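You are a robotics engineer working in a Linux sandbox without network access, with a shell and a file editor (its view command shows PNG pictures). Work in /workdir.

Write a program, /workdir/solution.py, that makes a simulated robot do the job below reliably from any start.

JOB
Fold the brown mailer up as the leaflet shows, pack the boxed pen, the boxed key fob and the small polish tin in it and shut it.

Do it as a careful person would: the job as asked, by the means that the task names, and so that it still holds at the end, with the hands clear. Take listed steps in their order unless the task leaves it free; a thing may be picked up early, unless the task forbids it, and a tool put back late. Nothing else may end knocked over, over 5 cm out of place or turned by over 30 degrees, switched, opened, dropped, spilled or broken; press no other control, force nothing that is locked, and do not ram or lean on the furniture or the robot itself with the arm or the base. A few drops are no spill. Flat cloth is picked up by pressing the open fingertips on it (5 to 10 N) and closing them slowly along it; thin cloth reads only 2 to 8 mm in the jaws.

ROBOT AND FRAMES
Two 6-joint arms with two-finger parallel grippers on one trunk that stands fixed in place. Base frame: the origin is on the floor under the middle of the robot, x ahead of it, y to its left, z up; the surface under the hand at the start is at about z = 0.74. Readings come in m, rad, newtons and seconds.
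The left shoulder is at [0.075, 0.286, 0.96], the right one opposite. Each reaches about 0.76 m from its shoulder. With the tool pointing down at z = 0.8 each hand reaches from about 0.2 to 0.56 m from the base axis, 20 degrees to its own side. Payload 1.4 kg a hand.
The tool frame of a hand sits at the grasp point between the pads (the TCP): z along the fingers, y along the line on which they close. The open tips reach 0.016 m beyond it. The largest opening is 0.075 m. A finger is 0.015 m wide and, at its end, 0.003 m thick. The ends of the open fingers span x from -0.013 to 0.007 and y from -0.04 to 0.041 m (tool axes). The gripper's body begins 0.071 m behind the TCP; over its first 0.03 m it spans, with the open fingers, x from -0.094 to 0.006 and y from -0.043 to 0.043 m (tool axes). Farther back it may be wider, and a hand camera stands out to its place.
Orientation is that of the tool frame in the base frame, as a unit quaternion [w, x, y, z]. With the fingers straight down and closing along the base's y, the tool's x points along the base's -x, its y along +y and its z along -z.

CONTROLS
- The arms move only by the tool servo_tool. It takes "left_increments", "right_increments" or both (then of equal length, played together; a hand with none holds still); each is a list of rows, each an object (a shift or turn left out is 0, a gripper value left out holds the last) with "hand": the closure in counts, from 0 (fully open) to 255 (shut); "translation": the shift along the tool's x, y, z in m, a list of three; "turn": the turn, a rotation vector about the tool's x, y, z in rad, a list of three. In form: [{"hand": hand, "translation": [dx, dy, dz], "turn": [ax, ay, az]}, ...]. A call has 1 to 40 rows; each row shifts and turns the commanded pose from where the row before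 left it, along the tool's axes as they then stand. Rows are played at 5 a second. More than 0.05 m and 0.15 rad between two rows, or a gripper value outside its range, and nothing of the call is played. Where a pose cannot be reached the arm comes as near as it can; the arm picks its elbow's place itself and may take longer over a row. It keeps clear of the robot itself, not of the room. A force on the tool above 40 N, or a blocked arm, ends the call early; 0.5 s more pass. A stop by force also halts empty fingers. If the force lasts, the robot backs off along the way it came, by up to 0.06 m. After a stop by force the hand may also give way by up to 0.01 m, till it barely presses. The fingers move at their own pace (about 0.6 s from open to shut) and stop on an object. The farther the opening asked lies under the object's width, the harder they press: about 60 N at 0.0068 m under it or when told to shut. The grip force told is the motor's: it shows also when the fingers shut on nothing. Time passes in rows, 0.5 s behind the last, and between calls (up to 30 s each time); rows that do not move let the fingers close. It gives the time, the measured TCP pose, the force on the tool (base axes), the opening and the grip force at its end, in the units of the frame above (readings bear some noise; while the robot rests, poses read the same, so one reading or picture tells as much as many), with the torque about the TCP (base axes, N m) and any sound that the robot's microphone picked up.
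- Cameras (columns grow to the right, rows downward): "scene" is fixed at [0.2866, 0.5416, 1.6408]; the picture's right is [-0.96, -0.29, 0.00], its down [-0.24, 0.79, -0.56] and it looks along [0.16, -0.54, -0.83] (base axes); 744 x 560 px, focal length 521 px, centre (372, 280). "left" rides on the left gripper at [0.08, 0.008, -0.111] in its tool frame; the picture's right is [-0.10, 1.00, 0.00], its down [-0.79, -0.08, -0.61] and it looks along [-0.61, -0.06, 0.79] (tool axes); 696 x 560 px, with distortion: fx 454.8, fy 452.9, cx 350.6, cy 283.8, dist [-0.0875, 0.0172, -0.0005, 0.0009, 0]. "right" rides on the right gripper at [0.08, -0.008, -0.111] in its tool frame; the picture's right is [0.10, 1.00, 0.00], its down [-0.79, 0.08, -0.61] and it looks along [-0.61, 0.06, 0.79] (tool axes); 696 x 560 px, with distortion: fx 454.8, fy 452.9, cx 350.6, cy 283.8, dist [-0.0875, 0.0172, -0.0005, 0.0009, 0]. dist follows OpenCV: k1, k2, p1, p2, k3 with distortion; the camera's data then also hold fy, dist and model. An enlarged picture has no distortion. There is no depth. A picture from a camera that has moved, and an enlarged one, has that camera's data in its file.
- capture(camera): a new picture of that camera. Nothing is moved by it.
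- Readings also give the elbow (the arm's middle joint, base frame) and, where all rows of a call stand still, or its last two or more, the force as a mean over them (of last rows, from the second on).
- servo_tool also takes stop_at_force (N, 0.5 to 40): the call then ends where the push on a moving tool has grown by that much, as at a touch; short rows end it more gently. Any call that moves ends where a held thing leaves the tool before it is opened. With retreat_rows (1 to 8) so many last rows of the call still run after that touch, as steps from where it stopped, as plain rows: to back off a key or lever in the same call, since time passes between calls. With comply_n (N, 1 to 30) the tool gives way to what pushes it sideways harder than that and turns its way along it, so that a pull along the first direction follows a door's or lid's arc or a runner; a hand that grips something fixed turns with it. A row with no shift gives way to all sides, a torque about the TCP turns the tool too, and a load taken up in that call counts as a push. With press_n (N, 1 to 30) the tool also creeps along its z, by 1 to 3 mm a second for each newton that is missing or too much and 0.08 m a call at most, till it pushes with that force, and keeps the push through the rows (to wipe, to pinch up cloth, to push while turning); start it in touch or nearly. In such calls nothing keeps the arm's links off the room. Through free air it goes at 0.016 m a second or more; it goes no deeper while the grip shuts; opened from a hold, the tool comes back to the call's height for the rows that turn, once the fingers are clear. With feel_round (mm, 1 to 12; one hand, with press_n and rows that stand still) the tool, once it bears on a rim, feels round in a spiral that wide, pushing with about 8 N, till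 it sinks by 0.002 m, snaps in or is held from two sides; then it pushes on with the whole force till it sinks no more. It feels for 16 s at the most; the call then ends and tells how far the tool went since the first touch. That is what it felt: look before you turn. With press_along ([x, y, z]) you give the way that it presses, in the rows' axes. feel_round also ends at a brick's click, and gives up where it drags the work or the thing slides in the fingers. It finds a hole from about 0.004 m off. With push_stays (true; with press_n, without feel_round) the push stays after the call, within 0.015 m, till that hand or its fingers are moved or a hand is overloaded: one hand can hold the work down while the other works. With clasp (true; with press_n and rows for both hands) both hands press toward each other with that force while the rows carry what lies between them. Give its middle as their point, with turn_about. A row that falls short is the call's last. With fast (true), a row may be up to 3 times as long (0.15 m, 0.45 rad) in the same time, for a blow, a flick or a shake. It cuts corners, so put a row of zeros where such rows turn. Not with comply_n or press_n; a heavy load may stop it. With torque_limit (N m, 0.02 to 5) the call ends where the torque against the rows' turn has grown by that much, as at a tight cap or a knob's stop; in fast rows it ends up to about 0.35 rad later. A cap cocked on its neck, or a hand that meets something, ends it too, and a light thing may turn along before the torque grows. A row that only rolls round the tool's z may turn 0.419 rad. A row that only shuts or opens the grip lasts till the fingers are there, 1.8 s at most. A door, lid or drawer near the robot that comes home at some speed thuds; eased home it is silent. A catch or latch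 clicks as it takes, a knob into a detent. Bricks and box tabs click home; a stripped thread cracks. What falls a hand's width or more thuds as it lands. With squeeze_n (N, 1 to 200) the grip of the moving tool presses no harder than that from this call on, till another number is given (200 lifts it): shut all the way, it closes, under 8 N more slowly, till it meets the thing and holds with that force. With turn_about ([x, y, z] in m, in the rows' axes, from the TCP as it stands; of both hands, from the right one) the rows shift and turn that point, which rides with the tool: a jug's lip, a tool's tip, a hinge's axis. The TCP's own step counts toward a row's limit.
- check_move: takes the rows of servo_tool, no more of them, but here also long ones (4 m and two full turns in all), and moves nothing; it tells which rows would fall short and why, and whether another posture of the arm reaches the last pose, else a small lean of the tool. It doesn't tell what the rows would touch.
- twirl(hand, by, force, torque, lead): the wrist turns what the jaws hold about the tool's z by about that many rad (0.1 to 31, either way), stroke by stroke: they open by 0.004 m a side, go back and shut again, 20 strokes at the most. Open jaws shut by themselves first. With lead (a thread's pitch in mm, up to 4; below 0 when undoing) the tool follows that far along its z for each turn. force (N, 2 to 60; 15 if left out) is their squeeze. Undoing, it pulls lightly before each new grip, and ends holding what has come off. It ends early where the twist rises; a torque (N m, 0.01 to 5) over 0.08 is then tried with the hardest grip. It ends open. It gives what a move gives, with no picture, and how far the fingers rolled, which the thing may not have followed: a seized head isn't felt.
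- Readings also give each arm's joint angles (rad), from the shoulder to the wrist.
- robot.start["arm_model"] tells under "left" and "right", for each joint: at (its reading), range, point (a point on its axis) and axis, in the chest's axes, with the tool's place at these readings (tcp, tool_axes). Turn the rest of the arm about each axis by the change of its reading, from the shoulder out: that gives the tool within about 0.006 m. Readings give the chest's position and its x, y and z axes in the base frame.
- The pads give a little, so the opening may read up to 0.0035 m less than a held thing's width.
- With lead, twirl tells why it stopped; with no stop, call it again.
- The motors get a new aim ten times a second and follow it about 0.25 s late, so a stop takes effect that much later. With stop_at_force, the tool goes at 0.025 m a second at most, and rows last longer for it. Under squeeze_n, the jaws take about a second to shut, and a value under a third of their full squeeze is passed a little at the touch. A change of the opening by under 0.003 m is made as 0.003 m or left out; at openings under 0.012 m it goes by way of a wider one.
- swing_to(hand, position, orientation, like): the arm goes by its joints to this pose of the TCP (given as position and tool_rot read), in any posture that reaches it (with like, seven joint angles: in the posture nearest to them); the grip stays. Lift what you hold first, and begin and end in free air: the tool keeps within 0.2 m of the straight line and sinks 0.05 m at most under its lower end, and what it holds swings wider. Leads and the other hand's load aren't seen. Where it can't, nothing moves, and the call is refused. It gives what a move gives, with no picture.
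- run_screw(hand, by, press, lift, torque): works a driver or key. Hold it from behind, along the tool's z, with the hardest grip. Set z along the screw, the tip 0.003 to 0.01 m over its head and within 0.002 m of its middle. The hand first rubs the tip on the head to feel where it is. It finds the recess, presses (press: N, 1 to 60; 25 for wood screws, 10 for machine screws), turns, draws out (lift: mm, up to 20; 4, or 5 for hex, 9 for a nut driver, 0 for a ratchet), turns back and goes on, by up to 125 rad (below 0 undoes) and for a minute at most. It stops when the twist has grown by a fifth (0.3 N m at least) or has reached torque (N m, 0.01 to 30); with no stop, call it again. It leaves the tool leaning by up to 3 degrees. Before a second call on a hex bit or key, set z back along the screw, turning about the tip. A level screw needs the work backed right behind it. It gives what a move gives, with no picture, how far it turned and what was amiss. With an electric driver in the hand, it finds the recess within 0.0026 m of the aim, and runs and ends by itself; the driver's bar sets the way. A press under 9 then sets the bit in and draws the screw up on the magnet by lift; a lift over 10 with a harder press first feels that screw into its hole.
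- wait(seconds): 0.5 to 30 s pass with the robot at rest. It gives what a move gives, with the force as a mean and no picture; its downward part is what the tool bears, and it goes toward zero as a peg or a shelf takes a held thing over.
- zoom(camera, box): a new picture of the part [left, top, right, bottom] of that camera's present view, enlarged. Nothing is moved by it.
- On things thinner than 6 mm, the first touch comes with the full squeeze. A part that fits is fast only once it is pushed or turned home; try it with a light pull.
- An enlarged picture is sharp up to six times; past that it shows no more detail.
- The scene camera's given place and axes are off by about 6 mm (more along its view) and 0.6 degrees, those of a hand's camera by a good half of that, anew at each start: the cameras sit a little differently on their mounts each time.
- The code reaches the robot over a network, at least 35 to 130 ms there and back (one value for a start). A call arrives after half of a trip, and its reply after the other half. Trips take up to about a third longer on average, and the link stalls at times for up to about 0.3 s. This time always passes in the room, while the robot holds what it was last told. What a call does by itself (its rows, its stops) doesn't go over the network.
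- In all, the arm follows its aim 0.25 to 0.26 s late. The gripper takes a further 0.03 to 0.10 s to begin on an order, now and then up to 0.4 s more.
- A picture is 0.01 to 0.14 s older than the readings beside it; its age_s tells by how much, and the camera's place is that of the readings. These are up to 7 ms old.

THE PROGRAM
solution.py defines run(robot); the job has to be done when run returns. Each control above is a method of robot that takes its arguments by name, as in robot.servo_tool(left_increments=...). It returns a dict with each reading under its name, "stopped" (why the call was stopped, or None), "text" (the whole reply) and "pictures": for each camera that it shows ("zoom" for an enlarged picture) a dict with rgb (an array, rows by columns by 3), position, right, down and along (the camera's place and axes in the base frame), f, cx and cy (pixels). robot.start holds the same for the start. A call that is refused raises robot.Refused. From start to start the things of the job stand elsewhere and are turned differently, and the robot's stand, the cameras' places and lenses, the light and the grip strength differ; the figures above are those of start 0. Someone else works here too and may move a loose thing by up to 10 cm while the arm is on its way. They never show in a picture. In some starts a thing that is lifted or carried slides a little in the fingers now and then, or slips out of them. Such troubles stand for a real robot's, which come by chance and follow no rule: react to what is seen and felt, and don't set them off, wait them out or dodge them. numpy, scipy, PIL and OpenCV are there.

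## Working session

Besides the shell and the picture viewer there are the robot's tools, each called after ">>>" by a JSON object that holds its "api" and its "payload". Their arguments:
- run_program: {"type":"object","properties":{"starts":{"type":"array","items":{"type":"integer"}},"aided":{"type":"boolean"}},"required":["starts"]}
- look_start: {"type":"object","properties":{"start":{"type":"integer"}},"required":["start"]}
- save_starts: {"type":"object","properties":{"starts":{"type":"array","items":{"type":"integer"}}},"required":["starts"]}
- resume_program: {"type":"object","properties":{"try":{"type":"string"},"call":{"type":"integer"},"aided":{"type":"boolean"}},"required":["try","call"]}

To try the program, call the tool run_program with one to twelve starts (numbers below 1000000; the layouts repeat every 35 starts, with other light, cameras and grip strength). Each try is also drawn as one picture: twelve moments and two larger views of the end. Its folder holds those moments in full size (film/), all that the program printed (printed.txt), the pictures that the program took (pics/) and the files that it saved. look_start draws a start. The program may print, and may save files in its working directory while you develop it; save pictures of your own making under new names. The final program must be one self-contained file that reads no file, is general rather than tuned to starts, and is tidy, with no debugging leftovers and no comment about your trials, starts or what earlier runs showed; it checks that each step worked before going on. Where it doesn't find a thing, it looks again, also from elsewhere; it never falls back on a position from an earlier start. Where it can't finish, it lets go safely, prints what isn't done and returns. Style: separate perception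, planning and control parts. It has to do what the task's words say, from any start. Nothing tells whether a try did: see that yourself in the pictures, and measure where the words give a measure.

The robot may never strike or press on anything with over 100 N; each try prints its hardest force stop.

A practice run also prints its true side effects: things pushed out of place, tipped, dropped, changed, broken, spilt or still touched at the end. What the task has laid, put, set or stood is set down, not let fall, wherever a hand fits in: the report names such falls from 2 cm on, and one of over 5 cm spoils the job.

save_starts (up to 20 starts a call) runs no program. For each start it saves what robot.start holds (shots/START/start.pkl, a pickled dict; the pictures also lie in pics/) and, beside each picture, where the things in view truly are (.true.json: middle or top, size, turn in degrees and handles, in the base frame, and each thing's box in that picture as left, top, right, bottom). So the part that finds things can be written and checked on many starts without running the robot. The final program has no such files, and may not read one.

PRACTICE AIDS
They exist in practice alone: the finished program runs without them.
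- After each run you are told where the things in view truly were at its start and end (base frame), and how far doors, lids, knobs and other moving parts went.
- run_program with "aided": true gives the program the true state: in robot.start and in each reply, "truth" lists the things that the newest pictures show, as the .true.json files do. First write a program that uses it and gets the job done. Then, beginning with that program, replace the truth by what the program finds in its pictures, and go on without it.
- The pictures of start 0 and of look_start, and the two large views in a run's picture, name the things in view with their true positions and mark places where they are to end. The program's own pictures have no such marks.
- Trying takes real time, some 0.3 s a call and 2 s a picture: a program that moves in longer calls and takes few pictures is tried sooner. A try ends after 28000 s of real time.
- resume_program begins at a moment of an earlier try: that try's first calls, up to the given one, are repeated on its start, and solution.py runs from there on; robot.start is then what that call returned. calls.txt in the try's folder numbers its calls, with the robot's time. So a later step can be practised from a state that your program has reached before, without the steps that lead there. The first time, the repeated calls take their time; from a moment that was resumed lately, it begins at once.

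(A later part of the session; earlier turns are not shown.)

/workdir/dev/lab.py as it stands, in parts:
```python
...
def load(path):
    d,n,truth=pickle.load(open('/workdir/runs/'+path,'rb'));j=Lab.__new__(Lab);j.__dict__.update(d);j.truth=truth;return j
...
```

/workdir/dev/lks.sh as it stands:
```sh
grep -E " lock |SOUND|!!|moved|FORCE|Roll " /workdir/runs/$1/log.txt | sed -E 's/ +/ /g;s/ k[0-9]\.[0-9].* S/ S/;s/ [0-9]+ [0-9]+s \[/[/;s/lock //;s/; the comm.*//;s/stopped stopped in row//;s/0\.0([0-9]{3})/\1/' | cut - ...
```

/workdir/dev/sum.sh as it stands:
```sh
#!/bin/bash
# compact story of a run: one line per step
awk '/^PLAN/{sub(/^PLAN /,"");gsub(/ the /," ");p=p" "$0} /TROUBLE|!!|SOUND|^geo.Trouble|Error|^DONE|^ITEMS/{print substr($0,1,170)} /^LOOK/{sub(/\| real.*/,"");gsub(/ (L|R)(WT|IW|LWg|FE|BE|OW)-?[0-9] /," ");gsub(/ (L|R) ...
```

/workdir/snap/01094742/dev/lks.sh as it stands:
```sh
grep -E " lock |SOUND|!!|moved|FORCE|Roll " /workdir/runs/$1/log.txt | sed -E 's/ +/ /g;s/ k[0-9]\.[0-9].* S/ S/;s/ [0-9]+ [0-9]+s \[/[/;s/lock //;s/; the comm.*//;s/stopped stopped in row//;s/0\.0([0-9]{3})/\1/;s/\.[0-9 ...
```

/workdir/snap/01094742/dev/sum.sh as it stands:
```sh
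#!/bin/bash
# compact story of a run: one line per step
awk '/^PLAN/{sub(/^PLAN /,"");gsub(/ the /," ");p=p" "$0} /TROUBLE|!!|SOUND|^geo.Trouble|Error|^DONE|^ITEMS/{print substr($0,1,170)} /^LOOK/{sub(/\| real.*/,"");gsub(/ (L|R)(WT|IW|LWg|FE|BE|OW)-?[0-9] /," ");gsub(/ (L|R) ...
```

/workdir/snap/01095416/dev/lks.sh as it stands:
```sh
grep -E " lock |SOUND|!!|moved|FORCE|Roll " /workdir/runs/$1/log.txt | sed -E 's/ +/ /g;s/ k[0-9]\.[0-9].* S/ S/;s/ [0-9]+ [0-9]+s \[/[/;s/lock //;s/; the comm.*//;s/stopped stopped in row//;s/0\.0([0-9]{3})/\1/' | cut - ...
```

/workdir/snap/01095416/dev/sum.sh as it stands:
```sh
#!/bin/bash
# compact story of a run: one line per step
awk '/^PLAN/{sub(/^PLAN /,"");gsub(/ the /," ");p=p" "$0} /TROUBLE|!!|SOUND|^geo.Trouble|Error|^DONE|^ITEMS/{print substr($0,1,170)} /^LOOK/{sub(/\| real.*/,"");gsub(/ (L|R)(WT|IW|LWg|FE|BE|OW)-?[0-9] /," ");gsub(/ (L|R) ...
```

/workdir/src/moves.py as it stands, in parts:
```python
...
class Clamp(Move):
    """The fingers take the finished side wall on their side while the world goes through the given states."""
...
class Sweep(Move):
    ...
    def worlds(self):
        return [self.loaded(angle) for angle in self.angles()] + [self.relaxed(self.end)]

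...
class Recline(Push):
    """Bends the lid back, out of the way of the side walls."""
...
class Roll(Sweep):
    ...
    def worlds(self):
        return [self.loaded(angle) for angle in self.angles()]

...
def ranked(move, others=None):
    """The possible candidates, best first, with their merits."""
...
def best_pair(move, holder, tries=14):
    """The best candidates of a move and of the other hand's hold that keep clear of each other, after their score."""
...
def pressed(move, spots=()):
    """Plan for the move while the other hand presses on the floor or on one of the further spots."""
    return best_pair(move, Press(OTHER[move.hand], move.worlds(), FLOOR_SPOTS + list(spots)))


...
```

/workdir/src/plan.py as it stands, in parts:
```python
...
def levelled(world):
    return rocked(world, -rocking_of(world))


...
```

>>> {"api": "resume_program", "payload": {"try": "runs/095_start11", "call": 753, "aided": true}}

```text
start 11: the program ran to its end; ended at 2920 s after 723 calls; force stops 0; side effects: none; picture: runs/106_start11/film.png
truly, at the start (base frame, m): brown mailer middle [0.365, 0.245, 0.741], turned -98.0 degrees; boxed pen middle [0.378, -0.173, 0.766], turned 64.0 degrees; brown mailer inside top [0.369, 0.245, 0.743], turned -98.0 degrees; boxed key fob middle [0.393, -0.098, 0.766], turned 64.0 degrees; small polish tin middle [0.506, -0.161, 0.766], turned 64.0 degrees; brown mailer back wall middle [0.461, 0.231, 0.741], turned to -0.0 degrees (shut 90.0, open 0.0); brown mailer right outer wall middle [0.345, 0.108, 0.741], turned to 0.0 degrees (shut 90.0, open 0.0); brown mailer front wall middle [0.269, 0.259, 0.741], turned to 0.0 degrees (shut 90.0, open 0.0); brown mailer right back ear middle [0.441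, 0.105, 0.741], turned to 0.0 degrees (shut 90.0, open 0.0); brown mailer right wall top middle [0.339, 0.069, 0.741], turned to 0.0 degrees (shut 90.0, open 0.0); brown mailer right front ear middle [0.252, 0.133, 0.741], turned to -0.0 degrees (shut 90.0, open 0.0); order board middle [0.421, -0.153, 0.749], turned 64.0 degrees; brown mailer left outer wall middle [0.385, 0.383, 0.741], turned to 0.0 degrees (shut 90.0, open 0.0); brown mailer right inner wall middle [0.334, 0.032, 0.741], turned to 0.0 degrees (shut 90.0, open 0.0); brown mailer lid middle [0.555, 0.217, 0.741], turned to -0.0 degrees (shut 90.0, open 0.0); brown mailer left back ear middle [0.478, 0.358, 0.741], turned to 0.0 degrees (shut 90.0, open 0.0)
truly, at the end (base frame, m): brown mailer middle [0.436, 0.189, 0.741], turned -69.0 degrees; order board middle [0.421, -0.153, 0.749], turned 64.0 degrees; brown mailer left wall top middle [0.401, 0.283, 0.813], turned to 87.7 degrees (shut 90.0, open 0.0); brown mailer left outer wall middle [0.399, 0.286, 0.777], turned to 89.6 degrees (shut 90.0, open 0.0); brown mailer left inner wall middle [0.402, 0.279, 0.778], turned to 91.7 degrees (shut 90.0, open 0.0); brown mailer left lid wing middle [0.406, 0.273, 0.784], turned to 95.2 degrees (shut 90.0, open 0.0)
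truly, parts that move: brown mailer back wall turns from 90 (shut) to 0 (open) degrees: -0 at the start, -0 to 91.1 on the way, 90.7 at the end; brown mailer right outer wall turns from 90 (shut) to 0 (open) degrees: 0 at the start, 0 to 90.4 on the way, 89.9 at the end; brown mailer front wall turns from 90 (shut) to 0 (open) degrees: 0 at the start, 0 to 90.1 on the way, 89.6 at the end; brown mailer right back ear turns from 90 (shut) to 0 (open) degrees: 0 at the start, 0 to 98.9 on the way, 89.6 at the end; brown mailer right wall top turns from 90 (shut) to 0 (open) degrees: 0 at the start, 0 to 81.8 on the way, 71.4 at the end; brown mailer right front ear turns from 90 (shut) to 0 (open) degrees: -0 at the start, -0 to 90 on the way, 89.6 at the end; brown mailer left outer wall turns from 90 (shut) to 0 (open) degrees: 0 at the start, 0 to 90.4 on the way, 89.6 at the end; brown mailer right inner wall turns from 90 (shut) to 0 (open) degrees: 0 at the start, 0 to 124.5 on the way, 107.8 at the end
```

```bash
cd /workdir; dev/lks.sh 106_start11 | sed -E 's/\.[0-9]?([] ])([^T])/\1\2/g;s/\[ /[/g;s/\[[^]]*\] F\[[^]]*\]//;s/\(right hand\): //' | head -40 | tr '\n' ';'; echo; dev/sum.sh 106_start11 | sed -E 's/ (L|R)(WT|IW|FE|BE|OW)[0-9]+//g;s/ le / /;s/ re / /' | cut -c1-175; tail -1 runs/106_start11/log.txt; head -c 1000 /tmp/t2.txt
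```

```text
 Roll right 228 z [7 0 -6] x [-6 -0 -7] spot [15 -228 0.; moved 759 mailer [7 1 1] yaw-1 tilt0; 5 5 140 159 S-13.8 T43.6; 14 6 140 152 S-8.6 T48.5; 22 0 140 141 S-7.5 T52.0; !! 789  1 the held thing left the tool; !! 792  3 the held thing left the tool; 22 0 140 141 S-6.5 T56.3; 24 0 98 096 S-0.8 T63.0; 24 0 98 096 S-0.7 T65.8; 24 0 98 096 S-0.5 T68.6; 24 0 98 096 S-0.3 T71.3; 24 0 140 133 S-1.1 T77.8; SOUND 801 click, click; 24 0 90 096 S0.2 T81.7; moved 824 mailer [-5 -82 1] yaw-1 tilt0; moved 844 mailer [-10 -28 1] yaw+3 tilt0; moved 863 mailer [26 59 -1] yaw+0 tilt0; moved 883 mailer [-10 27 0] yaw+4 tilt0; moved 903 mailer [9 -26 0] yaw-5 tilt0; Roll left 228 z [7 -0 -7] x [-7 0 -7] spot [25 228 0] ; 5 5 140 152 S-1.3 T69.3; 14 6 140 148 S-1.2 T69.4; 22 0 140 148 S-1.3 T69.4; 22 0 140 148 S-1.3 T69.4; 24 0 98 115 S-0.8 T68.7; 24 0 98 115 S-0.8 T68.7; 24 0 98 115 S-0.7 T68.7; 24 0 98 115 S-0.7 T68.7; 24 0 140 141 S-1.1 T69.8; 24 0 90 104 S-0.7 T68.7; 24 0 90 104 S-0.6 T68.7; 24 0 90 104 S-0.6 T68.7; SOUND 991 click, click; 24 0 90 096 S0.2 T84.4; moved 1046 mailer [-24 6 0] yaw+10 tilt0; moved 1125 pen [1 3 95] yaw-1 tilt0; moved 1127 pen [30 345 -6] yaw-223 tilt24; moved 1130 pen [5 2 -37] yaw+0 tilt24; moved 1132 pen [7 2 -40] yaw+0 tilt24;
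   !! 789 stopped stopped in row 1 (right hand): the held thing left the tool; the commanded pose is now the measured one
   !! 792 stopped stopped in row 3 (right hand): the held thing left the tool; the commanded pose is now the measured one
   SOUND 801 click, click
 roll right inner wall over 0.65> 812 1541s sh0.84 d6 (0.421 0.228 5.8) FW88 BW86 L9 
 bend lid back -inf drag 0.00> 832 1598s sh0.83 d6 (0.416 0.144 5.8) FW88 BW87 L10 
 bend lid back -inf drag 0.00> 852 1651s sh0.85 d1 (0.407 0.115 10.2) FW88 BW87 L10 
 bend lid back -inf drag 0.00> 871 1703s sh0.85 d1 (0.432 0.176 10.0) FW88 BW88 L9 | true 
 bend lid back -inf drag 0.00> 891 1746s sh0.90 d2 (0.421 0.204 14.8) FW89 BW87 L9 | true 
 bend lid back -inf drag 0.00> 912 1793s sh0.88 d1 (0.432 0.176 10.0) FW88 BW87 L9 | true 
  TROUBLE the arms find no way 912 1793s 
 bend lid back -inf> 919 1798s sh0.88 d0 (0.432 0.176 10.0) FW88 BW87 L9 | true 
 bend lid back 0.71> 945 1848s sh0.89 d1 (0.432 0.177 10.3) FW88 BW87 L-2 | true 
   SOUND 991 click, click
 roll left inner wall over 0.96> 1002 1944s sh0.86 d2 (0.433 0.176 10.5) FW91 BW89 L-2 | true 
 fold right lid wing 0.45> 1035 2006s sh0.81 d3 (0.435 0.174 10.4) FW91 BW89 RLWg97 | true 
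 fold left lid wing -0.06 drag 0.00> 1057 2044s sh0.80 d5 (0.409 0.177 20.8) FW91 BW89 L-2 RLWg97 | true 
 fold left lid wing 0.12> 1091 2115s sh0.82 d3 (0.410 0.177 21.6) FW87 BW89 L-3 LLWg96 RLWg97 | true 
 fold tuck flap 0.42> 1115 2172s sh0.79 d1 (0.410 0.177 21.5) FW90 BW89 L-25 TF58 LLWg96 RLWg97 | true 
 pack pen 2.32> 1143 2233s sh0.81 d0 (0.410 0.177 21.5) FW90 BW89 L-25 TF58 LLWg97 RLWg97 | true 
ITEMS fob (0.406 -0.099 64.5) tin (0.521 -0.160 0.0) board (0.437 -0.149 64.5) pen (0.440 0.186 21.0) ['pen']
  TROUBLE the mailer is not where it was 1168 2272s 
 pack fob 0.75> 1181 2304s sh0.80 d0 (0.410 0.177 21.6) FW90 BW89 L-25 TF58 LLWg97 RLWg97 | true 
ITEMS tin (0.521 -0.160 0.0) board (0.437 -0.149 64.5) pen (0.440 0.185 21.0) fob (0.403 -0.098 64.5) ['pen']
  TROUBLE the mailer is not where it was 1206 2344s 
 pack fob 0.75> 1219 2375s sh0.80 d0 (0.410 0.177 21.6) FW90 BW89 L-25 TF58 LLWg96 RLWg97 | true 
ITEMS tin (0.521 -0.160 0.0) board (0.437 -0.149 64.5) pen (0.440 0.186 21.0) fob (0.402 -0.098 64.5) ['pen']
 pack fob 0.74> 1261 2444s sh0.79 d3 (0.409 0.176 20.9) FW90 BW89 L-25 TF57 LLWg96 RLWg97 | true 
ITEMS tin (0.521 -0.160 0.0) board (0.437 -0.149 64.5) pen (0.444 0.187 21.0) fob (0.408 0.125 21.0) ['pen', 'fob']
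   !! 1287 stopped stopped in row 7 (right hand): the held thing left the tool; the commanded pose is now the measured one
  TROUBLE stopped in row 7 (right hand): the held thing left the tool; the commanded pose is now the measured one 1289 2486s 
 pack tin 0.65> 1302 2507s sh0.78 d0 (0.409 0.176 21.0) FW91 BW89 L-25 TF56 LLWg97 RLWg97 | true 
> 1307 2519s sh0.88 d2 (0.409 0.175 20.5) FW91 BW89 L-25 TF57 LLWg96 RLWg97 | true 
ITEMS board (0.437 -0.149 64.5) pen (0.443 0.186 21.0) fob (0.410 0.122 22.5) tin (0.519 -0.159 0.0) ['pen', 'fob']
 pack tin 0.67> 1346 2588s sh0.78 d2 (0.410 0.175 20.8) FW90 BW89 L-25 TF57 LLWg96 RLWg97 | true 
> 1351 2596s sh0.91 d0 (0.408 0.175 20.5) FW92 BW89 L-25 TF58 LLWg96 RLWg98 | true 
  TROUBLE could not find the pen 1371 2624s 
 shut lid 1.04> 1399 2671s sh0.72 d3 (0.410 0.177 20.6) FW88 BW91 L84 TF126 LLWg125 RLWg139 | true TF94 LLWg95 RLWg96 
> 1404 2686s sh0.76 d2 (0.410 0.176 20.8) FW88 BW90 L84 TF100 LLWg128 RLWg145 | true TF94 LLWg95 RLWg96 
  TROUBLE the arms find no way 1404 2686s 
 open lid -inf> 1411 2728s sh0.77 d2 (0.410 0.177 20.9) FW88 BW90 L84 TF101 LLWg125 RLWg148 | true TF94 LLWg95 RLWg96 
> 1416 2741s sh0.81 d1 (0.410 0.176 21.1) FW88 BW90 L85 TF99 LLWg127 RLWg126 | true TF94 LLWg95 RLWg96 
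  TROUBLE the arms find no way 1416 2741s 
 open lid -inf> 1423 2784s sh0.69 d2 (0.410 0.178 20.6) FW88 BW91 L84 TF125 LLWg125 RLWg137 | true TF94 LLWg95 RLWg96 
> 1428 2796s sh0.77 d2 (0.410 0.176 20.7) FW89 BW90 L84 TF99 LLWg127 RLWg143 | true TF94 LLWg95 RLWg96 
  TROUBLE the arms find no way 1428 2796s 
 open lid -inf> 1435 2839s sh0.77 d2 (0.410 0.177 20.9) FW88 BW90 L84 TF101 LLWg125 RLWg148 | true TF94 LLWg95 RLWg96 
> 1440 2852s sh0.82 d1 (0.410 0.176 21.1) FW88 BW90 L85 TF99 LLWg127 RLWg126 | true TF94 LLWg95 RLWg96 
 shut lid 0.58> 1474 2908s sh0.81 d41 (0.448 0.190 20.7) FW90 BW91 L91 TF96 LLWg128 RLWg126 | true TF88 LLWg95 RLWg95 
DONE
real 2072 cpu 262
{'pen': '(0.539 -0.113 -136.0)', 'fob': '(0.500 -0.179 -136.0)', 'tin': '(0.414 -0.081 -136.0)', 'board': '(0.491 -0.118 -136.0)', 'leaflet': '(0.937 0.000 0.0)'} 0.22852495757406266 (0.407 0.233 31.0)
0.36 0.16    6:1.1  -9:      -9:      -9:      -9:    
0.39 0.16   -9:      -9:      -9:      -9:      -5:    
0.42 0.16   -9:      -9:      -9:      -9:      16:-inf
0.45 0.16   -9:      -9:      -9:      -9:      33:-inf
0.36 0.19   12:1.1  -9:      -9:      -9:       0:    
0.39 0.19   -9:      -9:      -9:      -9:      16:-inf
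0.42 0.19   -9:      -9:      -9:      -9:      37:-inf
0.45 0.19   -9:      -9:      -9:       5:-inf  52:-inf
0.36 0.22   33:1.0  -9:      -9:      -9:      19:-inf
0.39 0.22   12:1.0  -9:      -9:      -9:      37:-inf
0.42 0.22   -8:      -9:      -9:       4:      58:-inf
0.45 0.22   -9:      -9:      -9:      26:-inf  72:-inf
0.36 0.25   55:0.6  13:0.6   4:      -0:      19:-inf
0.39 0.25   34:0.4  -8:      -3:       4:      49:-inf
0.42 0.25   13:0.2  -
```

View /workdir/runs/106_start11/film.png

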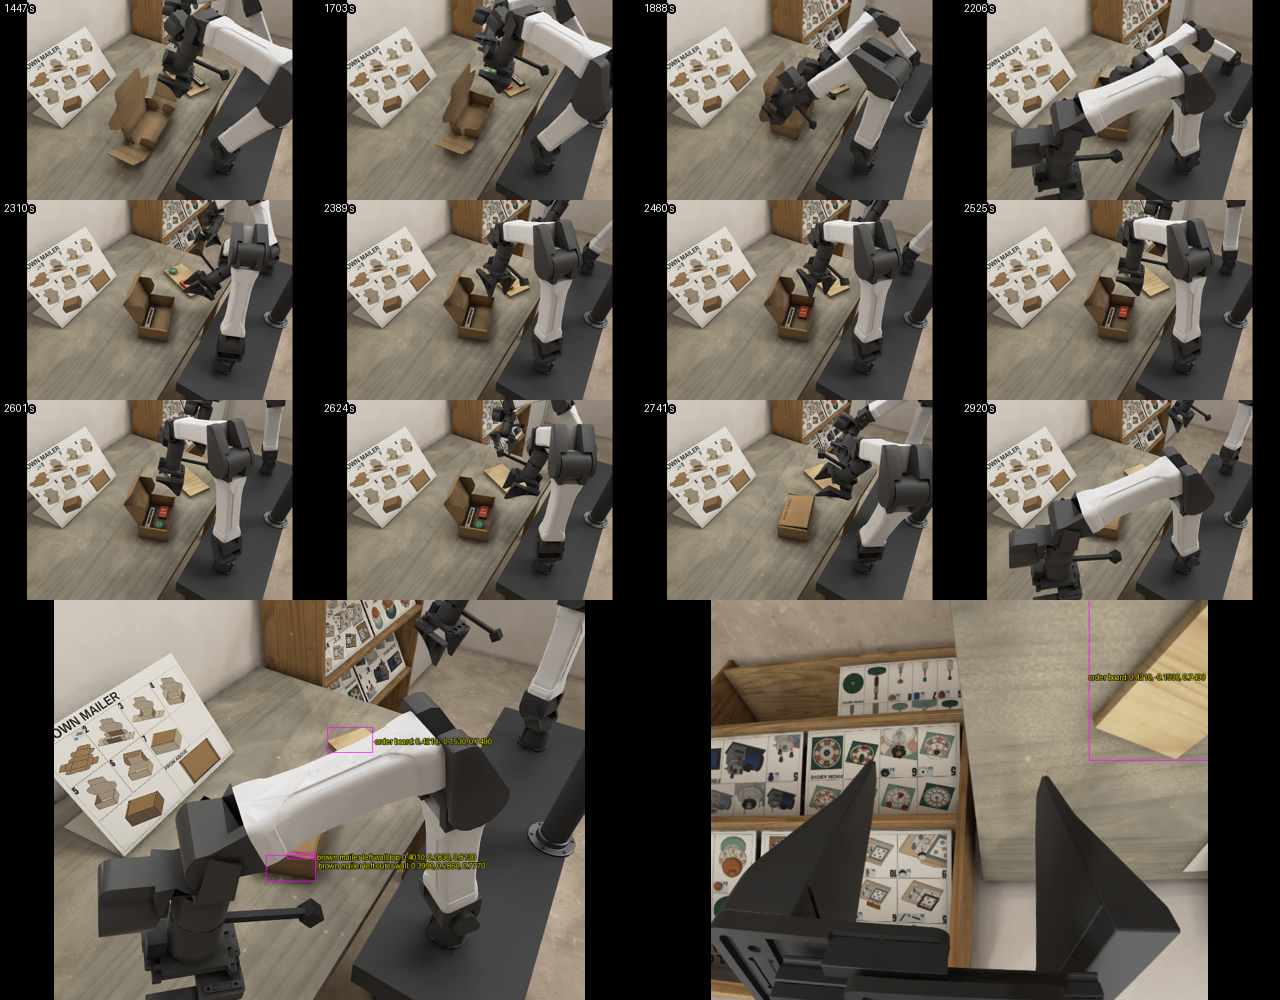

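```bash
cd /workdir; awk '/PLAN pack the pen/{p=1} p&&/confirm|^  press|^  down [0-9]{4} |stage.*\[6[0-9]|moved.*mailer/' runs/106_start11/log.txt | sed -E 's/ +/ /g;s/ [0-9]+ [0-9]+s//;s/ k0.0 FW[0-9]+ BW[0-9]+//;s/\.[0-9]?([] ])/\1/g;s/confirm/c/;s/ .LWg[0-9]+//g' | cut -c1-70 | tr '\n' ';'; echo; grep -n "attempt" src/moves.py src/plan.py | cut -c1-170; sed -n '/def fixed/,/def /p' src/plan.py | head -5; sed -n '/^class Station/,/def spheres/p' src/plan.py | grep "def \|\"\"\"" | cut -c1-200; sed -n 34,50p src/moves.py | grep -v '^$' | head -4; cat > /tmp/t3.py <<'E'
import sys;sys.path.insert(0,'/workdir/dev')
from lab import *
for n in ('0812','0871','0919'):
    w=levelled(load('106_start11/ck/%s.pkl'%n).world);o=[]
    for a in (0,2):
        w.attempt=a;r=Recline('left',w,-14);c=Clamp('right',r.worlds())
        o+=[(len(ranked(r)[1]),len(ranked(c)[1]),round(best_pair(r,c)[0],2),round(best_pair(r,c,60)[0],2),round(pressed(Recline('left',w,-14))[0],2))]
    print(n,o)
E
python3 /tmp/t3.py; grep -n "^import\|^from\|^# [A-Z]" src/*.py | cut -d: -f1,3 | tr '\n' ';' | cut -c1-1100
```

```text
 c sh0.72 n106 d0; c sh0.59 n134 d0; c sh0.55 n124 d1; c sh0.61 n135 d1; c sh0.66 n115 d1; c sh0.70 n194 d2; down [11 -0 10] F[ -0 -1 -12] L56 TF115; down [ 4 -0 7] F[ 0 -0 -11] L75 TF109; press [ 1 -0 5] F[ 0 -0 -10] k0 FW89 L85 TF94; press [3 0 6] F[ 0 -1 -16] k0 FW89 L85 TF94; c sh0.74 n142 d0; moved 1445 mailer [8 2 0] yaw+0 tilt0; moved 1446 mailer [8 2 0] yaw+0 tilt0; moved 1447 mailer [6 3 0] yaw-1 tilt0; moved 1450 mailer [8 3 0] yaw+0 tilt0; moved 1454 mailer [7 1 0] yaw+1 tilt0; down [ -3 -2 -11] F[-0 0 -1] L92 TF88; down [-5 -1 -4] F[-0 -0 -6] L92 TF88; press [-2 0 -3] F[-0 -0 -3] L92 TF88; press [-2 0 -3] F[ -0 -0 -11] L92 TF88;
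src/plan.py:48:        self.table_edge, self.attempt = STAND_FRONT, 0
src/plan.py:62:        return np.random.default_rng(self.attempt).uniform(-0.06, 0.06, count) * min(self.attempt, 2)
    def fixed(self):
        """The folds that the locked walls hold."""
        folds = {'front ear': 89.6, 'back ear': 89.6, 'outer wall': 89.6, 'wall top': 81.5, 'inner wall': 98}
        return {f'{side} {name}': fold for side in self.locked for name, fold in folds.items()}

    """One moment of a move, for all its candidates: tool poses, opening, the world then, and what may be touched."""
    def __init__(self, tools, width, world, *contact):
    def spheres(self, hand, which):
class Move:
    """Candidates for a move of one hand; the attributes named in varied hold a row for each."""
    varied, refinements = (), ()
    liking, aside = 0, np.zeros(3)
0812 [(479, 41, -inf, np.float64(0.37), -inf), (452, 41, np.float64(0.71), np.float64(0.82), -inf)]
0871 [(479, 44, -inf, np.float64(0.37), -inf), (473, 44, np.float64(0.82), np.float64(0.71), -inf)]
0919 [(471, 44, -inf, -inf, -inf), (470, 44, np.float64(0.71), np.float64(0.82), -inf)]
src/box.py:from geo import *;src/box.py:# Model of the mailer. Its frame lies under the middle of the floor panel;src/ctl.py:from moves import *;src/ctl.py:from see import *;src/ctl.py:# Control of the arms;src/geo.py:from contextlib import suppress;src/geo.py:from copy import copy;src/geo.py:from functools import partial;src/geo.py:from itertools import islice;src/geo.py:import cv2;src/geo.py:import numpy as np;src/geo.py:from scipy.optimize import least_squares;src/geo.py:from scipy.sparse.csgraph import dijkstra;src/geo.py:from scipy.spatial import ConvexHull;src/geo.py:from scipy.spatial.transform import Rotation;src/geo.py:# Geometry;src/geo.py:#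 Model of an arm;src/job.py:from ctl import *;src/job.py:# Control;src/job.py:# Control;src/job.py:# The job;src/moves.py:from plan import *;src/moves.py:# Planning;src/moves.py:# Planning;src/plan.py:from box import *;src/plan.py:# Planning;src/see.py:from plan import *;src/see.py:# Perception;src/see.py:# Perception;src/see.py:# Perception;
```

```bash
cd /workdir; sed -n '/^def free_spots/,/def at/p' src/moves.py | grep -v '^$'; grep -n "wing = \|tuck = \|flap = " src/box.py | cut -c1-200; awk '/PLAN shut the lid 0.58/{p=1} p&&/stage/' runs/106_start11/log.txt | grep -o " L[0-9]* TF[0-9]*" | tr '\n' ';'; sed -n '/def call\|def note/p' src/job.py; grep -n "last_score\|\.results\|\.missing\|\.spread\|print(" src/*.py | cut -c1-150; awk 'length>125{n[FILENAME]++} END{for(f in n)print f,n[f]}' src/*.py | tr '\n' ' '; head -3 src/geo.py | cut -c1-200; grep -c "$(printf '^# Planning')" src/plan.py
```

```text
def free_spots(world, name):
    """Where an item may be set down, as x, y, turn and liking: the pen at the back, the others side by side."""
    xs, ys, yaws = {'fob': (np.arange(-0.016, 0.031, 0.002), (-0.044, -0.036, -0.028, 0.028, 0.036, 0.044), (0, 180)),
                    'pen': (np.arange(0.024, 0.035, 0.002), (-0.006, 0, 0.006), (0, 180)),
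                    'tin': (np.arange(-0.02, 0.029, 0.004), np.arange(-0.05, 0.051, 0.01), np.arange(0, 360, 30))}[name]
    x, y, yaw = grid(xs, ys, yaws)
    outlines = apply(world.place, outline_of_item(name) + np.c_[x, y, 0 * x + 0.01][:, None])
    room = np.min([world.things[other].distance(outlines).min(1) for other in world.packed() if other != name]
                  + [np.full(len(x), 0.01)], 0)
    liking = 25 * room + {'pen': 60 * x - 10 * np.abs(y), 'fob': 10 * np.abs(y), 'tin': 0}[name]
    return np.c_[x, y, yaw, liking][room > 0.002]
class Put(Move):
    """The hand sets the item that it holds down in the mailer."""
    varied = ('pitch', 'put', 'liking')
    def __init__(self, hand, world, name, pitches, likings=0):
        self.hand, self.world, self.name, across = hand, world.without(name), name, ITEMS[name][0]
        spots, self.width = free_spots(world, name), across + 0.006
        tilts = (-20, -10, 0, 10, 20) if name == 'tin' else np.arange(-30, 31, 5)
        which, tilt, raised, where = grid(range(len(pitches)), tilts, (0.005, 0.013), range(len(spots)))
        x, y, yaw, liking = spots[where].T
        raised = np.maximum(raised, np.abs(np.sin(tilt * DEG)) * (across / 2 + 0.003) + 0.002)
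        self.put = world.place @ pose(rot(Z, yaw * DEG) @ rot(Y, tilt * DEG), np.c_[x, y, CARD + raised])
        self.pitch = np.asarray(pitches)[which]
        self.liking = liking + np.broadcast_to(likings, len(pitches))[which] - 0.003 * np.abs(tilt) - 15 * raised
    def at(self, height=0.0):
16:        following = np.roll(outline, -1, 0)
30:    wing = [(0.135, 0.0924), (0.136, 0.1005), (0.14, 0.11), (0.147, 0.1205), (0.156, 0.1312), (0.183, 0.1535),
 L88 TF92; L90 TF89; L91 TF88; L91 TF88; L92 TF88; L92 TF88; L92 TF88;src/job.py:33:        print('  CAL', len(sightings), fitting, chain.offset / DEG)
src/job.py:180:                self.note('FOUND %s %.2f' % (name, world.last_score))
src/job.py:210:        self.note('spotted %s %.2f %s' % (name, self.world.last_score, np.array(gap(frame, before)) * [1e3, 57]))
src/see.py:333:        self.missing = np.bincount(FINE.owner, (cuts & ~found).sum(0)), np.bincount(FINE.owner, cuts.sum(0))
src/see.py:334:        self.spread = np.sqrt(np.diag(np.linalg.inv(self.information + np.diag(prior))))[:count]
src/see.py:365:        self.results = results
src/see.py:458:    world.last_score = score
src/plan.py 1 src/job.py 6 src/see.py 6 src/moves.py 1 from contextlib import suppress
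from copy import copy
from functools import partial
1
```

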